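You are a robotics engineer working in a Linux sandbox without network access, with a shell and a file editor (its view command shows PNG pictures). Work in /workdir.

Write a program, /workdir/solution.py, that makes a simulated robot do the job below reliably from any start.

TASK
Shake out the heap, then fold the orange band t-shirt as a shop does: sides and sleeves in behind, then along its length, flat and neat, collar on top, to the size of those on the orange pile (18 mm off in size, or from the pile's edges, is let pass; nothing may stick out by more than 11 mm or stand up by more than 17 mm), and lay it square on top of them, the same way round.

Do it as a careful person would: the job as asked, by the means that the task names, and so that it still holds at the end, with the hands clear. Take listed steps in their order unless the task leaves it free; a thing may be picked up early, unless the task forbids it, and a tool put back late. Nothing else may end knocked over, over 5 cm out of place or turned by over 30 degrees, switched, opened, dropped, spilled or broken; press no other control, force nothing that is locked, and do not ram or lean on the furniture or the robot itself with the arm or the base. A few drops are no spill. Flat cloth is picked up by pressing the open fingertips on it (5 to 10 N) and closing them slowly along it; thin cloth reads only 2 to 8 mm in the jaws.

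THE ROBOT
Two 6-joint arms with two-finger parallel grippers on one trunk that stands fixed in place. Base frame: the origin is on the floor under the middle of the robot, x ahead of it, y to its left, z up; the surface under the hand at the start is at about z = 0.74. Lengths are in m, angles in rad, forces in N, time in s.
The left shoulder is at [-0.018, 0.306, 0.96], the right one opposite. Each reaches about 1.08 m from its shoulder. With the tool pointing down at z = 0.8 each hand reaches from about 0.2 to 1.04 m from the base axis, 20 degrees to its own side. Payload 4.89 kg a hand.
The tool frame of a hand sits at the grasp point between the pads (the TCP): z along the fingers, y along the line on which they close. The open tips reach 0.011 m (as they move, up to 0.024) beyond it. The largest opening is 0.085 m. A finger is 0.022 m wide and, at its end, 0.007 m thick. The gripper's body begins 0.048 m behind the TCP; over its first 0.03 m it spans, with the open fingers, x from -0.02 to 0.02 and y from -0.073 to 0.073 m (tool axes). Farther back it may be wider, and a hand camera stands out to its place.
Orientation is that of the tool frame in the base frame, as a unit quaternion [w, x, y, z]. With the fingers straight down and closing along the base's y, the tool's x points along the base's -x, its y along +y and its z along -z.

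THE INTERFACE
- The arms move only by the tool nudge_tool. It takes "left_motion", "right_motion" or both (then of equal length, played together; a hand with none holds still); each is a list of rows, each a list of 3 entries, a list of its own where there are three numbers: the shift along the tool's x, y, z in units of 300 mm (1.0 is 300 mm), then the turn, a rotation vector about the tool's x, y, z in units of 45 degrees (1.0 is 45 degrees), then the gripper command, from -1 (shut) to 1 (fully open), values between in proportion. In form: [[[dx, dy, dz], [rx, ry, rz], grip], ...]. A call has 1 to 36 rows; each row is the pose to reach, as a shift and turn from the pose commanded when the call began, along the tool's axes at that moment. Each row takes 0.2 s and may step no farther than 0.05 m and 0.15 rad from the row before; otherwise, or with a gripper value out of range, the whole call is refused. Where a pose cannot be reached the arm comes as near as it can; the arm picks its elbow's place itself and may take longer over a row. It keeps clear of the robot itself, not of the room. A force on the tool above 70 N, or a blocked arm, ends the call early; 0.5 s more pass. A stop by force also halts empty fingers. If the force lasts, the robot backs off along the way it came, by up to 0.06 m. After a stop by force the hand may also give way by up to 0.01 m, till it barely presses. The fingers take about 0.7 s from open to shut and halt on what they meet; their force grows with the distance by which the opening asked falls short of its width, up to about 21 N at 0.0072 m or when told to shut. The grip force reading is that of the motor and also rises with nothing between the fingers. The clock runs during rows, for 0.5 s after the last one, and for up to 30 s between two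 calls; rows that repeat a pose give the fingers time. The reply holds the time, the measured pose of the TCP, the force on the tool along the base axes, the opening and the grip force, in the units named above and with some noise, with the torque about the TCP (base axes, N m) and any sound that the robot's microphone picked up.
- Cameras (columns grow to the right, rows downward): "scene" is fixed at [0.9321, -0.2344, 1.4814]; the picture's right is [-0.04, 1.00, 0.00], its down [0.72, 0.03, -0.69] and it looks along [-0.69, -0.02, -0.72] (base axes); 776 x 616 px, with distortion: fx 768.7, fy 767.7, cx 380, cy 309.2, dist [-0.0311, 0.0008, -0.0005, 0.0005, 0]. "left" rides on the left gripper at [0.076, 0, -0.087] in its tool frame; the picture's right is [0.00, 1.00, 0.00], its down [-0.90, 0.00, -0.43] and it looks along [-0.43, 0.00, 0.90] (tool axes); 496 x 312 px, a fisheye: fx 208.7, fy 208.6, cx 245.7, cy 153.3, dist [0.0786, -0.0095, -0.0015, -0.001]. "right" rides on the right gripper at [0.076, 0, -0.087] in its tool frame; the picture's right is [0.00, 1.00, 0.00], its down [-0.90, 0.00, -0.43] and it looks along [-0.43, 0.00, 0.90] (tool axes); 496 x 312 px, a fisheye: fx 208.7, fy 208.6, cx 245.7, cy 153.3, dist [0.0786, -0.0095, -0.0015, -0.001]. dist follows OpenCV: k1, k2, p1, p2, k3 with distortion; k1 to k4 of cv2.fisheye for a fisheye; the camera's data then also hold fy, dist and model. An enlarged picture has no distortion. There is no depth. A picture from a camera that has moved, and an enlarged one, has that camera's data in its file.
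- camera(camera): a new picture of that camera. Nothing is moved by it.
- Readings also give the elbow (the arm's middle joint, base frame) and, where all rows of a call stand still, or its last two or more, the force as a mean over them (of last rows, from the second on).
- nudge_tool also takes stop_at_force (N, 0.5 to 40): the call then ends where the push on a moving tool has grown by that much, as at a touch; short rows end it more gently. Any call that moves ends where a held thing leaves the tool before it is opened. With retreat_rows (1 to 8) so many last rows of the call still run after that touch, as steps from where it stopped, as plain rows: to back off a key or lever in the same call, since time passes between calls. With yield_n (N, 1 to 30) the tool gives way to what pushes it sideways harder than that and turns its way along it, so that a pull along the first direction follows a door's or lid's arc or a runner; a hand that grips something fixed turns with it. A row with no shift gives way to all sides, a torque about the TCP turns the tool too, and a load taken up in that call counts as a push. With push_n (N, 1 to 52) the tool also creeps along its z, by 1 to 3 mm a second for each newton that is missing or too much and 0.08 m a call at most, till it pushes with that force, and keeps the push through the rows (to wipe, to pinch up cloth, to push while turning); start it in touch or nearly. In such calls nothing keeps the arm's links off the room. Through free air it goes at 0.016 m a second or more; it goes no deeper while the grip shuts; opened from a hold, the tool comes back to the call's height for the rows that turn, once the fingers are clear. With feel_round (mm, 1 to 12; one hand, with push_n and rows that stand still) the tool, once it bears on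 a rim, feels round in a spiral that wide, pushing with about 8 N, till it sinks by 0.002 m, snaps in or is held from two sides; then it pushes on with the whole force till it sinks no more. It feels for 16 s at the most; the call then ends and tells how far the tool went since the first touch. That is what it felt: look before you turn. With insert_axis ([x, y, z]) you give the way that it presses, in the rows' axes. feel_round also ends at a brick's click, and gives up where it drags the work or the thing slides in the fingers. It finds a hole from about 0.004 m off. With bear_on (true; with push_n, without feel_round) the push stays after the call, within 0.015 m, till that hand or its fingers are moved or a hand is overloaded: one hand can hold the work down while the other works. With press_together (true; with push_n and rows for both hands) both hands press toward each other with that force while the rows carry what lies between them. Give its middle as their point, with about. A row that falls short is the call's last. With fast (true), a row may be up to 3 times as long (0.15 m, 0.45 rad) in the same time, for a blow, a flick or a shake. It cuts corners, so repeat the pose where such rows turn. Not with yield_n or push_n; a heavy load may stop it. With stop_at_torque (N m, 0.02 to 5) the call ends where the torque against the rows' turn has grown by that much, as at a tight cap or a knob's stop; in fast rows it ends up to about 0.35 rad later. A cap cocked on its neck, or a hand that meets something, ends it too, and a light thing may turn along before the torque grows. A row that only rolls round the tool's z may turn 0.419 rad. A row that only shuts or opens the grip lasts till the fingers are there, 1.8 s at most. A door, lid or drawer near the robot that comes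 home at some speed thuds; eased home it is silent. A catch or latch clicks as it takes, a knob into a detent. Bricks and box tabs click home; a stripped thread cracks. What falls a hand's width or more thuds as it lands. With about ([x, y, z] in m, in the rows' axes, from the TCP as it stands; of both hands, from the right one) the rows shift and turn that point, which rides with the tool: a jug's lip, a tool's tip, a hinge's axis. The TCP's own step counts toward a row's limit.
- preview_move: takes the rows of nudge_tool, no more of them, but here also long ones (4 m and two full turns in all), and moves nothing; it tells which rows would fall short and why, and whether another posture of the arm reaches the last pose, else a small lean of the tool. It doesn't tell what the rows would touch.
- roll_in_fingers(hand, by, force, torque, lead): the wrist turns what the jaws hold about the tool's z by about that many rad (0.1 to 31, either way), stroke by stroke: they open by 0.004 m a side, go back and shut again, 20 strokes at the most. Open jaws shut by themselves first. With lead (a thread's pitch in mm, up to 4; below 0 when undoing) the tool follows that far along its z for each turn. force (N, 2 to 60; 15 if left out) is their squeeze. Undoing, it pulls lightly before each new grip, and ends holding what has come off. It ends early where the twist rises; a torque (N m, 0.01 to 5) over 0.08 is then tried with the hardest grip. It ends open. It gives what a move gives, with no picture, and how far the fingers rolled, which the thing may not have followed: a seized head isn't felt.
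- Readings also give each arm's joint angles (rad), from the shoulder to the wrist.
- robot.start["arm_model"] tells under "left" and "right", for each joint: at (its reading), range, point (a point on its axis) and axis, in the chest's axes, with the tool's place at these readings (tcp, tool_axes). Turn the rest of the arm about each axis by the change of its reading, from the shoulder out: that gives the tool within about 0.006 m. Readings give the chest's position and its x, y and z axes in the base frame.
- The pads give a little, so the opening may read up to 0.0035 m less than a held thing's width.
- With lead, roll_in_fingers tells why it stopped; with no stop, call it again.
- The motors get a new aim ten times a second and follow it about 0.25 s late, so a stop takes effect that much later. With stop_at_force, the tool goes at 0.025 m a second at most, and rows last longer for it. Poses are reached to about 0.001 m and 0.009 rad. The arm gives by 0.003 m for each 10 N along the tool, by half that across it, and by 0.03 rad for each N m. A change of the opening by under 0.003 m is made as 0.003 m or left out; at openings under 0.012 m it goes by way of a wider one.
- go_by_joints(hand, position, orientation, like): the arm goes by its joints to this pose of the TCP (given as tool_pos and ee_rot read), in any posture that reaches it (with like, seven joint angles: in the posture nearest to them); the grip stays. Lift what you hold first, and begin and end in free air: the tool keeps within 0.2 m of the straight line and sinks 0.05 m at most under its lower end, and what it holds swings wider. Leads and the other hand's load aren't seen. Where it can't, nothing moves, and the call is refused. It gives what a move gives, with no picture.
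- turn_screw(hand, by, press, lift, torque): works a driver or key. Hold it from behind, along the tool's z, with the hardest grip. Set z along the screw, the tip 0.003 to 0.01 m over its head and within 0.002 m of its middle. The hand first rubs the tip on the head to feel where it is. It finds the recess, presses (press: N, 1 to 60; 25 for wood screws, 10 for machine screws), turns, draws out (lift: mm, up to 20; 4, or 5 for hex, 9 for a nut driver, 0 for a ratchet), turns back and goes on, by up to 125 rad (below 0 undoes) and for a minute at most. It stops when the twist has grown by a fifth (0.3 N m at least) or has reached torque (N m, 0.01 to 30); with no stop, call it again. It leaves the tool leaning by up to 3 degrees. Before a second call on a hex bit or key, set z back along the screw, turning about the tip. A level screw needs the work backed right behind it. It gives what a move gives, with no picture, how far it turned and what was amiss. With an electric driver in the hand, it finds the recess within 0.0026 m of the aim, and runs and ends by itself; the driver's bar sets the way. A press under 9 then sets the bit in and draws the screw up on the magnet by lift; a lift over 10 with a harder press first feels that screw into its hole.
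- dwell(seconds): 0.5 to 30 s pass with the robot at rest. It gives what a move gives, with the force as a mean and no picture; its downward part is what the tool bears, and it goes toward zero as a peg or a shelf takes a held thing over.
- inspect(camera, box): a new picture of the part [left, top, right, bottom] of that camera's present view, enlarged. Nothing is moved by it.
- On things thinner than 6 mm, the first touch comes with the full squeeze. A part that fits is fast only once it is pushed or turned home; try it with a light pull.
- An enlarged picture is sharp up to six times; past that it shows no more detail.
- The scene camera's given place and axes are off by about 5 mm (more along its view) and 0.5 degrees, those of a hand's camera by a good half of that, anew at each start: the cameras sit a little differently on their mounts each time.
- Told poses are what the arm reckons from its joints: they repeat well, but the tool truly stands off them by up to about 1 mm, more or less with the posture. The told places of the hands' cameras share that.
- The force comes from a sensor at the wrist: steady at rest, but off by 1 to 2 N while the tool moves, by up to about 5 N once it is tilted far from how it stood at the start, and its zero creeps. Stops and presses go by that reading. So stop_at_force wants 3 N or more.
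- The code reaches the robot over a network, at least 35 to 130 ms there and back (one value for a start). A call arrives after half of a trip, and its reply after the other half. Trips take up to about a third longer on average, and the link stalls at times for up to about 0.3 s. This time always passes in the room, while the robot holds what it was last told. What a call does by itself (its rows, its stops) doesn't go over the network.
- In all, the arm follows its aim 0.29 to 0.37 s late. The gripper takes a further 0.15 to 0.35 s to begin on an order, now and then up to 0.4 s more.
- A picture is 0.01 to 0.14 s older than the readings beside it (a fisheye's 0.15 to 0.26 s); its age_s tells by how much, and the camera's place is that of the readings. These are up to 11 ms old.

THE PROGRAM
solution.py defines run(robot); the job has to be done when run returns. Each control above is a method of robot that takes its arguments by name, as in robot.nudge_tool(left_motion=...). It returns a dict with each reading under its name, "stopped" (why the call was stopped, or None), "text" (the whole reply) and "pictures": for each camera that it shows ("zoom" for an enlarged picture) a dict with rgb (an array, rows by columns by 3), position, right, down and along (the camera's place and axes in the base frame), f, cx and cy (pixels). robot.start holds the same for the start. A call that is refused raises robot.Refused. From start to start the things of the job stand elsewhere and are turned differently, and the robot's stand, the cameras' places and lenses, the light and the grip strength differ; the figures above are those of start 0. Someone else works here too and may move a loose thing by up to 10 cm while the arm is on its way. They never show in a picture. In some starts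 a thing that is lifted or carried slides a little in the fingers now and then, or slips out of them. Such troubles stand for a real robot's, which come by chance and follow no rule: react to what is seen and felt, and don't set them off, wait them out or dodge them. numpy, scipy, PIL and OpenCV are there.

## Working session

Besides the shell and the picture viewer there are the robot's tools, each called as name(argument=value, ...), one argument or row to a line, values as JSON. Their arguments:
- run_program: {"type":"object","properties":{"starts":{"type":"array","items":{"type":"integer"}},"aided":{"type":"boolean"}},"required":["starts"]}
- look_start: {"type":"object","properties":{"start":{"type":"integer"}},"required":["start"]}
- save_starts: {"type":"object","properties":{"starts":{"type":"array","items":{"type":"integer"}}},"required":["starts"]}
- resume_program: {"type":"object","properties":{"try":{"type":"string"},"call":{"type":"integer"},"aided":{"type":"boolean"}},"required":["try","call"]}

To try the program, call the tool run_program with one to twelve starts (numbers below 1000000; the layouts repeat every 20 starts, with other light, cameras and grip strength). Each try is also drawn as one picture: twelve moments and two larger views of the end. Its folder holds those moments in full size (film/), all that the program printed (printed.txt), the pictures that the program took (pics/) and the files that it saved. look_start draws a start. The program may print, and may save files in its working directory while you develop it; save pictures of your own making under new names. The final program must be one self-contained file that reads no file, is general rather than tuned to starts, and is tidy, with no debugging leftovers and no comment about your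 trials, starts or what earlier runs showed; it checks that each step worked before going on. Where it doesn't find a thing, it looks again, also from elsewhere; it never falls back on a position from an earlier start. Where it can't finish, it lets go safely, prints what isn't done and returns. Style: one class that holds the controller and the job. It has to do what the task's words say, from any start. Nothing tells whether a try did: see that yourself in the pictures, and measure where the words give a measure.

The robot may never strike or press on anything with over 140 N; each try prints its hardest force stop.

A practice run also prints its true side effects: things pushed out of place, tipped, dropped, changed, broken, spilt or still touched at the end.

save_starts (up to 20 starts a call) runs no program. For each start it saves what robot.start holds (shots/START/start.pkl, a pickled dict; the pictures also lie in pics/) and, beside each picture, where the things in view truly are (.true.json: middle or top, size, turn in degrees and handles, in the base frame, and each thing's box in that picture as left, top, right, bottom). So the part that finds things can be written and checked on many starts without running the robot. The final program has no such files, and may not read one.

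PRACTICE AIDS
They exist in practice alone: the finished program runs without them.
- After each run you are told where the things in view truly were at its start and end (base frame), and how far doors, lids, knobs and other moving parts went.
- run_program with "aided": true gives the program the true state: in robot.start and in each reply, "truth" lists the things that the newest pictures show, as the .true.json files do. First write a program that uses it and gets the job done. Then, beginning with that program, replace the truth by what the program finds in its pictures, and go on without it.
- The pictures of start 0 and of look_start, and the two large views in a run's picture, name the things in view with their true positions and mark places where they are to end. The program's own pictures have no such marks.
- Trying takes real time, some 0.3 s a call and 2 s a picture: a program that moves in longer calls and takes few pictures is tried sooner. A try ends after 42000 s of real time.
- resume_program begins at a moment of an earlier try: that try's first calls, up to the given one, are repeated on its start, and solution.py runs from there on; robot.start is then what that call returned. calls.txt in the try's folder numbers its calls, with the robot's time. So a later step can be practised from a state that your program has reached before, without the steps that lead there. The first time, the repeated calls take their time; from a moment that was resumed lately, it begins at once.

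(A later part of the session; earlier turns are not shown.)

```bash
cd /workdir && sed -n 1,520p dev/main.py
```

```text
"""Shakes out a heaped t-shirt, folds it as a shop does and lays it on the pile of folded ones.

Lengths are in m and angles in degrees. Heights count from the table top. On the shirt, v runs from
the middle of the hem to the collar and u across, to the left of v.
"""
import time
from collections import namedtuple

import cv2
import numpy as np
from scipy.spatial import cKDTree
from scipy.spatial.transform import Rotation

# The robot
SIGN = {"left": 1, "right": -1}
EASY_YAW = {"left": -55.0, "right": 15.0}
WIDE_OPEN = 0.085
CAMERA_PLACE = np.array([0.076, 0.0, -0.087])
CAMERA_AXES = np.array([[0.0, 1.0, 0.0], [-0.903, 0.0, -0.43], [-0.43, 0.0, 0.903]])
QUICK, BRISK, STEADY, GENTLE = 0.12, 0.09, 0.06, 0.03  # travel in one row
TIME_ALLOWED = 30000

# The table, and the map that pictures are redrawn to
TABLE = 0.74
PILE_TOP = 0.041
MAP_CORNER = np.array([0.2, -1.0])
MAP_CELL = 0.002
MAP_SIZE = (600, 500)
VIEWPOINTS = ((0.66, -0.26), (0.52, -0.15), (0.8, -0.5), (0.5, -0.5))

# The shirt
HEM_CORNER = np.array([0.172, 0.0])
SLEEVE_TIP = np.array([0.271, 0.343])
HALF_SHIRT = np.array([HEM_CORNER, (0.175, 0.275), (0.212, 0.256), SLEEVE_TIP,
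                       (0.15, 0.425), (0.056, 0.47), (0.03, 0.455)])
SHIRT = np.vstack([HALF_SHIRT, HALF_SHIRT[::-1] * (-1, 1)])
LOWER_BODY = np.array([(0.174, 0.23), HEM_CORNER, HEM_CORNER * (-1, 1), (-0.174, 0.23)])

Pose = namedtuple("Pose", "place axes gap")
Frame = namedtuple("Frame", "origin heading")
Patch = namedtuple("Patch", "points rim printed")
Grab = namedtuple("Grab", "edge outward yaw lean", defaults=((0.0, 0.0),))


class Setback(Exception):
    """A step went wrong in such a way that the shirt has to be shaken out anew."""


class Missed(Setback):
    """A pinch came up empty; the shirt still lies as it did."""


# ---------------------------------------------------------------- geometry

def length(vector):
    return np.linalg.norm(vector, axis=-1)


def unit(vector):
    return np.asarray(vector, float) / (length(vector) + 1e-12)


def direction(heading):
    return np.array([np.cos(np.radians(heading)), np.sin(np.radians(heading))])


def heading_of(vector):
    return np.degrees(np.arctan2(vector[1], vector[0]))


def nearest_angle(angle, to, period=360):
    return (angle - to + period / 2) % period - period / 2 + to


def frame_axes(frame):
    return np.array([direction(frame.heading + 90), direction(frame.heading)])


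def to_world(frame, points):
    return frame.origin + np.asarray(points) @ frame_axes(frame)


def to_local(frame, points):
    return (points - frame.origin) @ frame_axes(frame).T


def along_line(corners, step=0.008):
    return np.vstack([np.linspace(a, b, max(1, int(length(b - a) / step)), endpoint=False)
                      for a, b in zip(corners, corners[1:])])


def outline(width=np.inf, sides=(1, -1)):
    """Points round the flat shirt, with the given sides folded in to this width."""
    points = along_line(np.vstack([SHIRT, SHIRT[:1]]))
    points[:, 0] = np.clip(points[:, 0], -width / 2 if -1 in sides else -1, width / 2 if 1 in sides else 1)
    return points


def fit(model, rim, frame, scales=(0.02, 0.012, 0.008, 0.005, 0.005), rounds=4):
    """Slides and turns the model's points onto the rim. Gives their frame and how far each is off."""
    tree = cKDTree(rim)
    for scale in np.repeat(scales, rounds):
        points = to_world(frame, model)
        off, nearest = tree.query(points)
        weights = 1 / (1 + (off / scale) ** 2)
        middle = np.average(points, 0, weights)
        arm, pull = points - middle, rim[nearest] - points
        turn = weights @ (arm[:, 0] * pull[:, 1] - arm[:, 1] * pull[:, 0]) / (weights @ length(arm) ** 2)
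        swing = turn * np.array([-1, 1]) * (frame.origin - middle)[::-1]
        frame = Frame(frame.origin + swing + np.average(pull, 0, weights), frame.heading + np.degrees(turn))
    return frame, tree.query(to_world(frame, model))[0]


def fit_box(rim, heading):
    """The frame in the middle of a folded shirt, turned to its straight sides, and its width and length."""
    frame = Frame(rim.mean(0), heading)
    for _ in range(4):
        local = to_local(frame, rim)
        low, high = np.percentile(local, (4, 96), axis=0)
        local -= (low + high) / 2
        sides = local[np.abs(local[:, 1]) < 0.36 * (high - low)[1]]
        slope = np.mean([np.polyfit(*sides[sides[:, 0] * side > 0].T[::-1], 1)[0] for side in (1, -1)])
        frame = Frame(to_world(frame, (low + high) / 2), frame.heading + np.degrees(np.arctan(slope)))
    return frame, high - low


# ---------------------------------------------------------------- hand poses

def within_reach(hand, place, axes):
    wrist = place - 0.242 * axes[:, 2] - (0.06, 0.42 * SIGN[hand], 0.96)
    swing = heading_of(wrist) + SIGN[hand] * np.degrees(np.arcsin(min(1, 0.134 / length(wrist[:2]))))
    end = wrist - 0.1 * unit(np.cross(axes[:, 2], [*direction(swing + 90), 0]))
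    return np.hypot(end[:2] @ direction(swing), end[2]) < 0.812


def tip_offset(axes, gap):
    """From the TCP to the point between the fingertips, taken at the level of their lowest corner."""
    beyond = 0.024 - 0.057 + np.sqrt(0.057 ** 2 - (gap / 2 - 0.005) ** 2)
    return beyond * axes[:, 2] - (0, 0, (gap / 2 + 0.007) * abs(axes[2, 1]) + 0.011 * abs(axes[2, 0]))


def leaned(lean):
    return Rotation.from_rotvec(np.radians((lean[1], -lean[0], 0))).as_matrix()


def pose_at(hand, spot, height, axes, gap):
    """Fingertips over the spot, the tool leaned outward from these axes as far as reach needs."""
    outward = unit(np.subtract(spot, (0.06, 0.42 * SIGN[hand])))
    for more in range(0, 62, 2):
        turned = leaned(more * outward) @ axes
        place = np.array([*spot, TABLE + height]) - tip_offset(turned, gap)
        if within_reach(hand, place, turned) or turned[2, 2] > -0.5:
            break
    return Pose(place, turned, gap)


def hand_pose(hand, spot, height, yaw, lean=(0, 0), gap=0.0):
    """Fingers down but for `lean`, the level direction and angle that they point aside by."""
    upright = Rotation.from_euler("z", yaw, degrees=True).as_matrix() * (-1, 1, -1)
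    return pose_at(hand, spot, height, leaned(lean) @ upright, gap)


def turn_between(start, end):
    return Rotation.from_matrix(start.axes.T @ end.axes).as_rotvec()


def blend(start, end, part):
    turn = Rotation.from_rotvec(part * turn_between(start, end)).as_matrix()
    return Pose(start.place + part * (end.place - start.place), start.axes @ turn,
                start.gap + part * (end.gap - start.gap))


def row(start, pose):
    return [((pose.place - start.place) @ start.axes / 0.3).tolist(),
            (turn_between(start, pose) / (np.pi / 4)).tolist(),
            float(np.clip(2 * pose.gap / WIDE_OPEN - 1, -1, 1))]


def yaw_for(outward, near):
    """The yaw at which the jaws close along `outward`."""
    return nearest_angle(heading_of(outward) - 90, near, 180)


# ---------------------------------------------------------------- pictures

def top_view(picture, height):
    """The picture redrawn as a map of the level plane at this height."""
    lens = np.array([[picture["f"], 0, picture["cx"]], [0, picture["f"], picture["cy"]], [0, 0, 1]])
    axes = np.array([picture["right"], picture["down"], picture["along"]])
    corner = np.array([*MAP_CORNER, TABLE + height]) - picture["position"]
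    plane = np.column_stack([(0, MAP_CELL, 0), (MAP_CELL, 0, 0), corner])
    return cv2.warpPerspective(picture["rgb"], lens @ axes @ plane, MAP_SIZE,
                               flags=cv2.INTER_LINEAR | cv2.WARP_INVERSE_MAP)


def disk(radius):
    return cv2.getStructuringElement(cv2.MORPH_ELLIPSE, (2 * round(radius / MAP_CELL) + 1,) * 2)


def filled(points):
    """Map mask of the convex hull of these places."""
    cells = np.round((points - MAP_CORNER) / MAP_CELL).astype(np.int32)[:, ::-1].copy()
    return cv2.fillConvexPoly(np.zeros(MAP_SIZE[::-1], np.uint8), cv2.convexHull(cells), 1)


def places(mask):
    return MAP_CORNER + MAP_CELL * np.argwhere(mask)


def area(patch):
    return len(patch.points) * MAP_CELL ** 2


def enclosing(patch):
    """Middle and radius of the smallest circle round a patch."""
    return cv2.minEnclosingCircle(patch.rim.astype(np.float32))


def cloth_patches(image, hidden=None):
    """The orange patches on the table, the largest first. Colours are judged against the wood's."""
    red, green, blue = cv2.split(cv2.GaussianBlur(image.astype(np.float32), (0, 0), 0.7) + 1)
    green, blue = np.log(green / red), np.log(blue / red)
    wood = (red > 70) & (green > -0.48) & (green < -0.1) & (blue < -0.25)
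    if wood.sum() < 500:
        return []
    green, blue = green - np.median(green[wood]), blue - np.median(blue[wood])
    wood = (red > 0.3 * np.median(red[wood])) & (np.abs(green) < 0.12) & (np.abs(blue) < 0.25)
    orange = (red > 25) & (green < -0.21) & (green > -0.8) & (blue < -0.12)
    bright = (orange & (red > 0.4 * np.median(red[wood]))) | wood
    _, labels, stats, _ = cv2.connectedComponentsWithStats(
        cv2.morphologyEx(bright.astype(np.uint8), cv2.MORPH_OPEN, disk(0.006)))
    table = filled(places((labels == 1 + np.argmax(stats[1:, cv2.CC_STAT_AREA])) & wood)) > 0
    orange &= table
    if hidden is not None:
        orange &= hidden == 0
    pale = (blue > 0.05) & (green > -0.1)
    inked = (green < -0.1) | (pale & (blue > 0.15) & (red > 0.92 * np.median(red[wood])))
    near = cv2.dilate(cv2.morphologyEx(orange.astype(np.uint8), cv2.MORPH_OPEN, disk(0.008)), disk(0.024))
    mask = cv2.morphologyEx(orange * near, cv2.MORPH_CLOSE, disk(0.008))
    mask = cv2.morphologyEx(mask | (inked * cv2.morphologyEx(mask, cv2.MORPH_CLOSE, disk(0.03))), cv2.MORPH_CLOSE, disk(0.008))
    patches = []
    for contour in cv2.findContours(cv2.morphologyEx(mask, cv2.MORPH_OPEN, disk(0.004)),
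                                    cv2.RETR_EXTERNAL, cv2.CHAIN_APPROX_NONE)[0]:
        if cv2.contourArea(contour) * MAP_CELL ** 2 > 0.01:
            inside = cv2.drawContours(np.zeros_like(mask), [contour], 0, 1, cv2.FILLED) > 0
            patches.append(Patch(places(inside), MAP_CORNER + MAP_CELL * contour[:, 0, ::-1], places(inside & pale)))
    return sorted(patches, key=area, reverse=True)


def corners_of(patch, radius=0.04):
    """The tips of a patch as (place, outward direction), the sharpest first."""
    hull = cv2.convexHull(patch.rim.astype(np.float32))
    rim = np.array([place for place in patch.rim if cv2.pointPolygonTest(hull, tuple(place), True) < 0.004])
    tree = cKDTree(patch.points[::3])
    around = tree.query_ball_point(rim, radius)
    share = np.array([len(near) for near in around]) * 3 * MAP_CELL ** 2 / (np.pi * radius ** 2)
    tips = []
    for i in np.argsort(share):
        if (share[i] < 0.4 or not tips) and all(length(rim[i] - place) > 0.05 for place, _ in tips):
            tips.append((rim[i], unit(rim[i] - tree.data[around[i]].mean(0))))
    return tips


def find_hem(patch):
    """The shirt's frame if its hem and lower sides lie open, else None. Wrinkles may narrow it a little."""
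    best, frame = 0.68, None
    for heading in range(0, 360, 15):
        axes = frame_axes(Frame(0, heading))
        u, v = axes @ patch.points[::10].T
        hem = np.percentile(v, 1)
        start = Frame((np.median(u[v < hem + 0.2]), hem) @ axes, heading)
        for narrowed in (1, 0.93):
            model = along_line(LOWER_BODY * (narrowed, 1), 0.012)
            found, off = fit(model, patch.rim, start, rounds=2)
            sides = [np.mean(off[(model[:, 0] * side > 0) & (model[:, 1] > 0)] < 0.01) for side in (1, -1)]
            share = np.mean(off < 0.01) * narrowed
            u, v = to_local(found, patch.rim).T
            if share > best and min(sides) > 0.35 and v.min() > -0.025 and np.abs(u[v < 0.1]).max(initial=0) < 0.205:
                best, frame = share, fit(model, patch.rim, found)[0]
    return frame


def edge_at(patch, frame, outward, across):
    """Where the patch ends toward `outward` ((u, v), along an axis) at this place on the other axis."""
    local = to_local(frame, patch.rim)
    off = np.abs(local @ np.abs(outward[::-1]) - across)
    strip = local[off < off.min() + 0.008]
    return to_world(frame, np.max(strip @ outward) * np.array(outward) + across * np.abs(outward[::-1]))


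def sleeve_tip(patch, frame, side):
    local = to_local(frame, patch.rim) * (side, 1)
    reach = np.where(local[:, 1] > 0.22, local[:, 0] + 0.2 * local[:, 1], -1)
    return patch.rim[reach > reach.max() - 0.002].mean(0)


def side_flaws(patch, frame, side):
    """How far the hem corner and the sleeve of this side are from lying spread out."""
    local = to_local(frame, patch.rim) * (side, 1)
    model = outline()
    sleeve = model[(model[:, 0] > 0.05) & (model[:, 1] > 0.24)]
    tree = cKDTree(local)
    beyond = cKDTree(model).query(local[(local[:, 0] > 0) & (local[:, 1] > 0.3)])[0]
    return tree.query(HEM_CORNER)[0], max(tree.query(sleeve)[0].max(), beyond.max(initial=0))


def face_up(patch, frame):
    u, v = to_local(frame, patch.printed).T
    return np.sum((np.abs(u) < 0.1) & (v > 0.2) & (v < 0.29)) * MAP_CELL ** 2 > 0.0002


class ShirtFolder:
    """Drives the two arms and does the job."""

    BITE = 0.028
    SHUT = 0.0
    FOLD_LEAN = 20
    SWEEP = 0.03
    SLEEVE_FLAW = 0.032
    EDGE_BITE = 0.04
    EDGE_STEP = 0.006
    LAY_LEAN = 20
    LEFT_LEAN = -20
    RUN_IN = 0.3

    def __init__(self, robot):
        self.robot = robot
        self.reading = robot.start
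        self.aim = {hand: self.measured(hand, WIDE_OPEN) for hand in SIGN}
        self.deadline = time.time() + TIME_ALLOWED
        self.camera_shift = np.zeros(3)
        self.twist = {}           # each hand's yaw, counted from the line between the two
        self.last_held = []       # where the hands last let go
        self.pile = self.pile_rim = self.pile_size = None
        self.shirt = self.frame = None

    # ------------------------------------------------------------ moving

    def measured(self, hand, gap):
        w, x, y, z = self.reading[hand + "_ee_rot"]
        return Pose(np.array(self.reading[hand + "_tool_pos"], float),
                    Rotation.from_quat([x, y, z, w]).as_matrix(), gap)

    def tip(self, hand):
        """Spot and height of the fingertips."""
        pose = self.aim[hand]
        tip = pose.place + tip_offset(pose.axes, pose.gap)
        return tip[:2], tip[2] - TABLE

    def holds(self, hand):
        return self.aim[hand].gap < 0.01 and self.reading[hand + "_grip_width"] > self.SHUT + 0.0006

    def move(self, *stages, stop_at_force=None):
        """Goes through stages of (pace, {hand: pose}). A stop that wasn't asked for is a setback."""
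        at = {hand: self.aim[hand] for _, poses in stages for hand in poses}
        path = []
        for pace, poses in stages:
            goal = {**at, **poses}
            count = int(np.ceil(max(max(length(goal[hand].place - at[hand].place) / pace,
                                        length(turn_between(at[hand], goal[hand])) / min(0.36, 0.08 + 4 * pace),
                                        1) for hand in at)))
            path += [{hand: blend(at[hand], goal[hand], (i + 1) / count) for hand in at} for i in range(count)]
            at = goal
        options = {"stop_at_force": stop_at_force} if stop_at_force else {"fast": True}
        for first in range(0, len(path), 36):
            part = path[first:first + 36]
            motions = {hand + "_motion": [row(self.aim[hand], poses[hand]) for poses in part] for hand in at}
            self.reading = self.robot.nudge_tool(**motions, **options)
            arrived = [self.note_arrival(hand, pose) for hand, pose in part[-1].items()]
            if not all(arrived):
                if stop_at_force:
                    return
                raise Setback(self.reading["stopped"] or "a hand could not go all the way")

    def note_arrival(self, hand, goal):
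        """Keeps track of the pose that the robot was last told; tells whether the hand got to its goal."""
        actual = self.measured(hand, goal.gap)
        loaded = length(self.reading[hand + "_wrist_force"]) > 3
        if (self.reading["stopped"] or length(actual.place - goal.place) > 0.015
                or length(turn_between(goal, actual)) > 0.1):
            width = self.reading[hand + "_grip_width"]
            self.aim[hand] = actual._replace(gap=width if width > 0.018 else self.SHUT)
            return False
        self.aim[hand] = goal if loaded else blend(goal, actual, 0.4)
        return True

    def can_pinch(self, grabs):
        poses = {hand: hand_pose(hand, grab.edge, 0.01, grab.yaw, grab.lean, 0.045) for hand, grab in grabs.items()}
        if any(pose.axes[2, 2] > -0.93 for pose in poses.values()):
            return False
        motions = {hand + "_motion": [row(self.aim[hand], pose)] for hand, pose in poses.items()}
        return "would fall short" not in self.robot.preview_move(**motions)["text"]

    def pair(self, middle, height, heading, span, inward=0, ahead=(0, 0)):
        """Both hands, shut, on a level line that runs from the right one to the left one.

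        Their fingers lean toward each other by `inward`, and away from the robot by `ahead` (left, right).
        """
        line = direction(heading)
        return {hand: hand_pose(hand, middle + sign * span / 2 * line, height, heading + self.twist[hand],
                                lean * direction(heading - 90) - sign * inward * line, self.SHUT)
                for (hand, sign), lean in zip(SIGN.items(), ahead)}

    def pinch(self, grabs, bite, step=0.0):
        """Pinches edges: one finger presses on the cloth, the other sweeps the edge up against it.

        `step` is how much higher the pressing finger stays, for thick folds. Gives the places held.
        """
        gap = bite + 0.016

        def pose(hand, height, shut=0.0):
            edge, outward, yaw, lean = grabs[hand]
            now = gap * (1 - shut)
            inward = max(5, np.degrees(np.arctan(step / (now + 0.014))))
            spot = edge + (gap / 2 - bite - shut * (gap / 2 - 0.004)) * outward
            return hand_pose(hand, spot, height, yaw, lean - inward * outward, now)

        self.move(*[(pace, {hand: pose(hand, height) for hand in grabs})
                    for pace, height in ((QUICK, 0.08), (STEADY, 0.025), (0.02, 0.002))])
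        level = {}
        for hand in grabs:
            force = self.reading[hand + "_wrist_force"][2]
            level[hand] = 0.002 + np.clip((force - 7) / 3300, -0.003, 0.01) - 0.001 * (force < 2)
        # The jaws answer later than the arm, so their order runs one row ahead.
        self.move(*[(STEADY, {hand: pose(hand, level[hand] + 0.00022 * i, min(i / 4, 1))._replace(
            gap=max(self.SHUT, gap * (3 - i) / 4)) for hand in grabs}) for i in range(7)])
        if not all(self.holds(hand) for hand in grabs):
            raise Missed("a pinch came up empty")
        return {hand: self.tip(hand)[0] for hand in grabs}

    def pinch_pair(self, grabs, bite, step=0.0):
        """Pinches with both hands. Gives the middle, heading and length of the line between them."""
        held = self.pinch(grabs, bite, step)
        line = held["left"] - held["right"]
        heading = nearest_angle(heading_of(line), 90)
        self.twist = {hand: grab.yaw - heading for hand, grab in grabs.items()}
        return (held["left"] + held["right"]) / 2, heading, length(line)

    def let_go(self, onward=None, sweep=0.0, gap=0.045):
        """Opens the shut hands toward the cloth's free edge, strokes that edge down and rises."""
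        hands = [hand for hand in SIGN if self.aim[hand].gap < 0.01]
        self.last_held = [self.tip(hand)[0] for hand in hands]

        def poses(shift, rise, opened):
            result = {}
            for hand in hands:
                (spot, height), axes = self.tip(hand), self.aim[hand].axes
                spot = spot + shift * (onward[hand] if onward else 0)
                result[hand] = pose_at(hand, spot, height + rise, axes, opened * gap)._replace(gap=gap)
            return result

        if hands:
            stages = [(STEADY, poses(part * gap / 2, 0.0005 * (i + 1), part)) for i, part in enumerate((0, 0.3, 0.7, 1))]
            self.move(*stages, (0.015, poses(gap / 2 + sweep, 0.003, 1)), (GENTLE, poses(gap / 2 + sweep, 0.03, 1)))

    def hover(self, spot, height=0.53, yaw=0):
        """Brings the right hand's camera over the table and the left hand out of its view."""
        goal = {"left": hand_pose("left", (0.5, 0.2), 0.26, -40, gap=WIDE_OPEN),
                "right": hand_pose("right", spot, height, yaw, gap=WIDE_OPEN)}
        rise = {}
        for hand, pose in self.aim.items():
            here, level = self.tip(hand)
            if level < 0.12:
                rise[hand] = pose_at(hand, here + 0.04 * unit(goal[hand].place[:2] - here), level + 0.07, pose.axes, pose.gap)
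        self.move(*[(QUICK, poses) for poses in (rise, goal) if poses])

    # ------------------------------------------------------------ looking

    def picture(self, middle, radius, height):
        """Map of the plane at this height, from an enlarged picture round this spot."""
        pose = self.measured("right", 0)
        sight = np.array([*middle, TABLE + height]) - pose.place - pose.axes @ CAMERA_PLACE
        x, y, z = CAMERA_AXES @ (sight @ pose.axes)
        column, line = (246, 154) + 215 * np.arctan2(np.hypot(x, y), z) * unit((x, y))
        half = np.clip(215 * np.arctan(radius / length(sight)), 40, 190)
        column, line = np.clip(column, half, 495 - half), np.clip(line, 12, 299)
        tall = min(half, line, 311 - line)
        box = [int(value) for value in (column - half, line - tall, column + half, line + tall)]
        picture = self.robot.inspect(camera="right", box=box)["pictures"]["zoom"]
        return top_view({**picture, "position": picture["position"] + pose.axes @ self.camera_shift}, height)

    def look_down(self, spot, height, yaw=0, hidden=None):
        """The cloth right under the camera, seen without slant."""
        self.hover(spot + CAMERA_PLACE[0] * direction(yaw), 0.45, yaw)
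        patches = cloth_patches(self.picture(spot, 0.24, height), hidden)
        return min(patches, key=lambda patch: length(patch.points.mean(0) - spot), default=None)

    def take_as_pile(self, patch):
        """Notes the pile's place if this patch is a printed rectangle; the print lies at the folded end."""
        if patch is None or len(patch.printed) < 200:
            return False
        _, sides, angle = cv2.minAreaRect(patch.rim.astype(np.float32))
        if area(patch) < 0.86 * sides[0] * sides[1] or not 0.185 < min(sides) <= max(sides) < 0.29:
            return False
        to_collar = heading_of(patch.points.mean(0) - patch.printed.mean(0))
        self.pile, self.pile_size = fit_box(patch.rim, nearest_angle(angle, to_collar, 90))
        self.pile_rim = patch.rim
        return True

    def find_pile(self):
        """Measures the pile from straight above, searching the table if it isn't where it was."""
        hidden = cv2.dilate(filled(self.shirt.rim), disk(0.012)) if self.shirt else None
        if self.pile and self.take_as_pile(self.look_down(self.pile.origin, 0.03, hidden=hidden)):
            return
        for spot in ((0.52, -0.55),) + VIEWPOINTS:
            self.hover(spot)
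            if any(self.take_as_pile(patch) for patch in cloth_patches(self.picture(spot, 0.42, 0.03), hidden)):
                self.take_as_pile(self.look_down(self.pile.origin, 0.03, hidden=hidden))
                return
        raise Setback("the pile was not found")

    def align_camera(self):
        """Seen with the hand turned half round, the pile is off by twice the camera's error."""
        before = self.pile, self.pile_size, self.pile_rim
        self.hover(self.pile.origin, 0.45, -90)
        if self.take_as_pile(self.look_down(self.pile.origin, 0.03, -180)):
            error = (self.pile.origin - before[0].origin) / 2
            if length(error) < 0.015:
                self.camera_shift += (-error[0], error[1], 0)
                before = Frame(before[0].origin + error, before[0].heading), before[1], before[2] + error
```

```bash
cd /workdir && sed -n 520,800p dev/main.py
```

```text
                before = Frame(before[0].origin + error, before[0].heading), before[1], before[2] + error
        self.pile, self.pile_size, self.pile_rim = before
        self.hover(self.pile.origin, 0.5, -90)

    def survey(self, height=0.004):
        """Looks for the shirt beside the pile."""
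        hidden = cv2.dilate(filled(self.pile_rim), disk(0.018))
        for spot in VIEWPOINTS:
            self.hover(spot)
            patches = cloth_patches(self.picture(np.subtract(spot, (0.04, 0)), 0.44, height), hidden)
            if patches:
                middle, radius = enclosing(patches[0])
                closer = cloth_patches(self.picture(middle, radius + 0.07, height), hidden)
                self.shirt = closer[0] if closer and area(closer[0]) > 0.9 * area(patches[0]) else patches[0]
                return
        raise Setback("the shirt was not found")

    def require(self, condition, complaint):
        if not condition:
            raise Setback(complaint)

    def still_holding(self, hands):
        if not all(self.holds(hand) for hand in hands):
            raise Setback("the shirt slipped from the fingers")

    # ------------------------------------------------------------ shaking out

    def shake_by_corner(self):
        """Lifts the shirt by one tip, shakes it and draws it out in a line, its lowest tip last."""
        tips = corners_of(self.shirt)
        if self.last_held:
            tips.sort(key=lambda tip: -length(tip[0] - self.last_held).min())
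        for edge, outward in tips:
            for hand in ("right", "left"):
                grab = Grab(edge, outward, yaw_for(outward, EASY_YAW[hand]))
                if self.can_pinch({hand: grab}):
                    spot = self.pinch({hand: grab}, 0.034)[hand]
                    self.move((GENTLE, {hand: hand_pose(hand, spot, 0.03, grab.yaw, gap=self.SHUT)}))
                    return self.shake_and_draw_out(hand)
        raise Setback("no tip of the shirt is within reach")

    def shake_and_draw_out(self, hand):
        start, end = {"right": ((0.38, -0.18), (0.91, -0.44)), "left": ((0.38, -0.36), (0.86, -0.08))}[hand]
        yaw = nearest_angle(heading_of(self.aim[hand].axes[:, 1]) - 90, EASY_YAW[hand])
        top = np.array([0.5, -0.24])

        def stage(pace, spot, height):
            return pace, {hand: hand_pose(hand, spot, height, yaw, gap=self.SHUT)}

        shakes = [stage(0.14, top + (0, 0.05), 0.57), stage(0.14, top - (0, 0.05), 0.61)] * 2
        self.move(stage(QUICK, (top + self.tip(hand)[0]) / 2, max(0.35, self.tip(hand)[1])), stage(QUICK, top, 0.61),
                  *shakes, stage(STEADY, start, 0.6))
        self.still_holding([hand])
        self.move(stage(BRISK, 0.4 * np.array(start) + 0.6 * np.array(end), 0.2), stage(STEADY, end, 0.02))
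        self.let_go()

    def hang(self, middle, heading, span, to_heading, over, height):
        """Lifts what both hands hold till it hangs free, turning their line on the way."""
        self.move(*[(pace, self.pair(middle + part * (over - middle), up, heading + part * (to_heading - heading), span))
                    for pace, part, up in ((GENTLE, 0, 0.03), (BRISK, 0.3, 0.45 * height),
                                           (BRISK, 0.65, 0.8 * height), (BRISK, 1, height))])
        self.still_holding(SIGN)

    def shake_and_lay(self, end, heading, span, drop):
        """Shakes what hangs `drop` below the hands, then lays it out by drawing it away from the robot."""
        def stage(pace, x, height):
            return pace, self.pair(np.array([x, end[1]]), height, heading, span)

        top, touch = max(drop + 0.04, 0.5), max(0.33, end[0] - drop - 0.07)
        self.move(stage(QUICK, 0.5, top - 0.02), stage(QUICK, 0.4, top), stage(STEADY, 0.33, top),
                  stage(0.07, touch, drop + 0.01), stage(0.07, end[0] - 0.06, 0.05), stage(GENTLE, end[0], 0.008))
        self.still_holding(SIGN)

    def open_by_two_tips(self):
        """Stretches the shirt between the two tips farthest apart that it wasn't just held by."""
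        tips = corners_of(self.shirt)
        pairs = [(a, b) for a in tips for b in tips if length(a[0] - b[0]) > 0.27
                 and not all(any(length(tip[0] - spot) < 0.09 for spot in self.last_held) for tip in (a, b))]
        pairs.sort(key=lambda pair: (-round(length(pair[0][0] - pair[1][0]), 4), -pair[0][0][1]))
        for pair in pairs[:6]:
            turn = 75 - nearest_angle(heading_of(pair[0][0] - pair[1][0]), 75)
            grabs = {hand: Grab(*tip, yaw_for(tip[1], EASY_YAW[hand] - turn / 2)) for hand, tip in zip(SIGN, pair)}
            if abs(turn) < 115 and self.can_pinch(grabs):
                break
        else:
            return self.shake_by_corner()
        middle, heading, span = self.pinch_pair(grabs, self.BITE)
        over = np.array([0.45, -0.27])
        self.hang(middle, heading, span, 75, over, 0.5)
        self.move((0.01, self.pair(over, 0.5, 75, min(span + 0.25, 0.6))), stop_at_force=3)
        span = length(self.tip("left")[0] - self.tip("right")[0]) - 0.008
        self.shake_and_lay((0.8, -0.27), 75, span, 0.35 if span > 0.47 else 0.46)
        self.let_go()

    def side_grabs(self, side, turn=0):
        """The left hand at this side's hem corner and the right one at its sleeve tip."""
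        outward = side * direction(self.frame.heading + 90)
        edges = edge_at(self.shirt, self.frame, (side, 0), 0.018), sleeve_tip(self.shirt, self.frame, side)
        return {hand: Grab(edge, outward, yaw_for(outward, EASY_YAW[hand] - turn / 2)) for hand, edge in zip(SIGN, edges)}

    def working_frame(self):
        """Where the shirt is folded: the collar to the right, clear of the pile."""
        tree = cKDTree(self.pile_rim)
        frames = [Frame(np.array([x, -0.015]), -90.0) for x in np.arange(0.65, 0.705, 0.01)]
        return max(frames, key=lambda frame: min(0.035, tree.query(to_world(frame, outline()))[0].min()))

    def lay_by_side(self, sides):
        """Hangs the shirt from one side and lays it down at the working place, that side farthest."""
        goal = to_world(self.working_frame(), [(HEM_CORNER[0] - self.BITE, 0.018), SLEEVE_TIP - (self.BITE, 0)])
        to_heading = heading_of(goal[0] - goal[1])
        for side in sides:
            turn = 90 - nearest_angle(self.frame.heading + 180 + side * 16, 90)
            grabs = self.side_grabs(side, turn)
            if abs(turn) < 115 and self.can_pinch(grabs):
                break
        else:
            return self.open_by_two_tips()
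        middle, heading, span = self.pinch_pair(grabs, self.BITE)
        self.hang(middle, heading, span, to_heading, np.array([0.45, goal[:, 1].mean()]), 0.55)
        span = min(span + 0.02, length(goal[0] - goal[1]) + 0.004)
        self.shake_and_lay(goal[0] - span / 2 * direction(to_heading), to_heading, span, 0.51)
        self.let_go({hand: direction(0) for hand in SIGN}, self.SWEEP)

    def spread_out(self):
        """Regrips the shirt till it lies flat and face down at the working place."""
        blind_holds = 0
        for _ in range(14):
            self.frame = find_hem(self.shirt) if area(self.shirt) > 0.09 else None
            if self.frame:
                flaws = {side: side_flaws(self.shirt, self.frame, side) for side in (1, -1)}
                marks = {side: 2 * (corner > 0.02) + (sleeve > self.SLEEVE_FLAW) for side, (corner, sleeve) in flaws.items()}
                turned = face_up(self.shirt, self.frame)
                placed = length(to_local(self.working_frame(), to_world(self.frame, SHIRT)) - SHIRT).max() < 0.06
                if placed and not turned and not any(marks.values()):
                    return
                # The side that hangs free comes out flat. Holding the side at u < 0 turns the shirt over.
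                self.lay_by_side(sorted((-1, 1) if turned else (1, -1), key=marks.get))
                blind_holds = 0
            elif blind_holds >= 3 or (area(self.shirt) < 0.08 and enclosing(self.shirt)[1] < 0.24):
                self.shake_by_corner()
                blind_holds = 0
            else:
                self.open_by_two_tips()
                blind_holds += 1
            self.survey()
        raise Setback("the shirt did not come to lie flat")

    # ------------------------------------------------------------ folding

    def turn_over(self, grabs, held, line, heights, rows, end_lean=0):
        """Carries the held edge in an arc over the fold line through the point `line`."""
        stages = []
        for part in np.linspace(0, 1, rows + 1)[1:]:
            poses = {}
            for hand, (_, outward, yaw, lean) in grabs.items():
                start = (held[hand] - line) @ outward
                radius = start - 0.006 * part
                spot = held[hand] + (radius * np.cos(np.pi * part) - start) * outward
                height = 0.004 + (heights[hand] - 0.004) * part + 0.8 * radius * np.sin(np.pi * part)
                poses[hand] = hand_pose(hand, spot, height, yaw, lean + end_lean * min(1, 1.5 * part) * outward, self.SHUT)
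            stages.append((STEADY, poses))
        self.move(*stages)
        self.still_holding(SIGN)

    def fold_side(self, side, folded):
        """Folds one side with its sleeve onto the back."""
        width = 0.21
        grabs = self.side_grabs(side)
        held = self.pinch(grabs, self.BITE)
        self.turn_over(grabs, held, to_world(self.frame, (side * width / 2, 0)),
                       {"left": 0.011, "right": 0.012 + 0.003 * len(folded)}, 11, self.FOLD_LEAN)
        self.let_go({hand: -grab.outward for hand, grab in grabs.items()}, self.SWEEP)
        self.survey(0.006)
        self.frame, off = fit(outline(width, folded), self.shirt.rim, self.frame)
        edges = [to_local(self.frame, edge_at(self.shirt, self.frame, (side, 0), v))[0] * side
                 for v in np.arange(0.03, 0.42, 0.03)]
        self.require(np.abs(np.subtract(edges, width / 2)).max() < 0.012, "a side fold is not straight")

    def fold_length(self):
        """Folds the hem up to the shoulders."""
        back, across = -direction(self.frame.heading), direction(self.frame.heading + 90)
        grabs = {}
        for hand, side, inward in (("left", -1, 14), ("right", 1, 10)):
            u = to_local(self.frame, edge_at(self.shirt, self.frame, (side, 0), 0.04))[0] - side * 0.02
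            grabs[hand] = Grab(edge_at(self.shirt, self.frame, (0, -1), u), back, yaw_for(back, 0), -side * inward * across)
        collar = to_local(self.frame, self.shirt.rim)[:, 1].max()
        held = self.pinch(grabs, self.BITE + 0.004, 0.003)
        self.turn_over(grabs, held, to_world(self.frame, (0, collar - 0.243)), {hand: 0.02 for hand in SIGN}, 14)
        self.let_go({hand: -back for hand in SIGN})
        self.survey(0.012)
        self.frame, size = fit_box(self.shirt.rim, self.frame.heading)
        self.require(np.abs(size - (0.21, 0.235)).max() < 0.014, "the folded shirt is not the size of the pile")

    # ------------------------------------------------------------ stacking

    def stack(self):
        """Lifts the shirt by its fold and lays it over, collar up, on the pile."""
        self.find_pile()
        frame, size = fit_box(self.shirt.rim, self.frame.heading)
        back, across = -direction(frame.heading), direction(frame.heading + 90)
        grabs = {hand: Grab(edge_at(self.shirt, frame, (0, -1), side * (size[0] / 2 - 0.018)), back,
                            yaw_for(back, 0), -side * inward * across)
                 for hand, side, inward in (("left", -1, 18), ("right", 1, 10))}
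        self.hover(VIEWPOINTS[0], 0.3)
        middle, heading, span = self.pinch_pair(grabs, self.EDGE_BITE, self.EDGE_STEP)
        u, v = to_local(frame, middle)
        goal = to_world(self.pile, (-u, v))
        to_heading = self.pile.heading + 90 - (heading - nearest_angle(frame.heading - 90, heading))
        ahead = direction(self.pile.heading)
        drop = size[1] / 2 - v

        # The way in swings to the left as far as the left arm's reach needs.
        for slant in range(0, 46, 2):
            way_in = direction(self.pile.heading + slant)
            if length(goal + self.RUN_IN * way_in + span / 2 * direction(to_heading) - (0.06, 0.42)) < 1.055:
                break
        high = PILE_TOP + drop + 0.03
        start, over = middle - 0.5 * drop * back, goal + self.RUN_IN * way_in
        self.move((GENTLE, self.pair(middle, 0.03, heading, span, 14)),
                  (GENTLE, self.pair(middle - 0.15 * drop * back, 0.6 * drop, heading, span, 14)),
                  (GENTLE, self.pair(start, high, heading, span, 14)),
                  *[(GENTLE, self.pair(start + part * (over - start), high, heading + part * (to_heading - heading), span, 14))
                    for part in (0.33, 0.66, 1)])
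        self.still_holding(SIGN)
        low = PILE_TOP + 0.008
        leans = np.array([self.LEFT_LEAN, self.LAY_LEAN])
        self.move(*[(GENTLE, self.pair(goal + left * way_in, height, to_heading, span, 14, part * leans))
                    for left, height, part in ((self.RUN_IN - 0.03, high - 0.03, 0), (0.08, low + 0.05, 0.7),
                                               (0.025, low + 0.012, 1), (0, low, 1))])
        self.still_holding(SIGN)
        self.let_go({hand: -ahead for hand in SIGN}, 0.02, 0.05)
        self.shirt = self.look_down(self.pile.origin, 0.05)

    # ------------------------------------------------------------ the job

    def put_down(self):
        """Gets the shirt back onto the table from wherever a step broke off."""
        holding = [hand for hand in SIGN if self.holds(hand)]
        if not holding or max(self.tip(hand)[1] for hand in holding) < 0.04:
            return self.let_go()
        keep, other = ("right", "left") if "right" in holding else ("left", "right")
        pose = self.aim[other]._replace(gap=WIDE_OPEN)
        self.move((STEADY, {other: pose}), (STEADY, {other: pose._replace(place=pose.place + (0, 0, 0.05))}),
                  (QUICK, {other: hand_pose(other, (0.5, 0.3 if other == "left" else -0.72), 0.35, 0, gap=WIDE_OPEN)}))
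        self.shake_and_draw_out(keep)

    def run(self):
        self.find_pile()
        self.align_camera()
        self.survey()
        steps = [self.spread_out, lambda: self.fold_side(1, (1,)), lambda: self.fold_side(-1, (1, -1)),
                 self.fold_length, self.stack]
        done, troubles, trouble = 0, 0, None
        while done < len(steps) and troubles < 12 and time.time() < self.deadline:
            try:
                if trouble:
                    self.put_down()
                    self.survey()
                trouble = None
                steps[done]()
                done += 1
            except Setback as setback:
                print("Setback:", setback)
                trouble, troubles = setback, troubles + 1
                if not isinstance(setback, Missed):
                    done = 0
        if done < len(steps):
            print("The shirt is not folded on the pile.")


def run(robot):
    ShirtFolder(robot).run()
```

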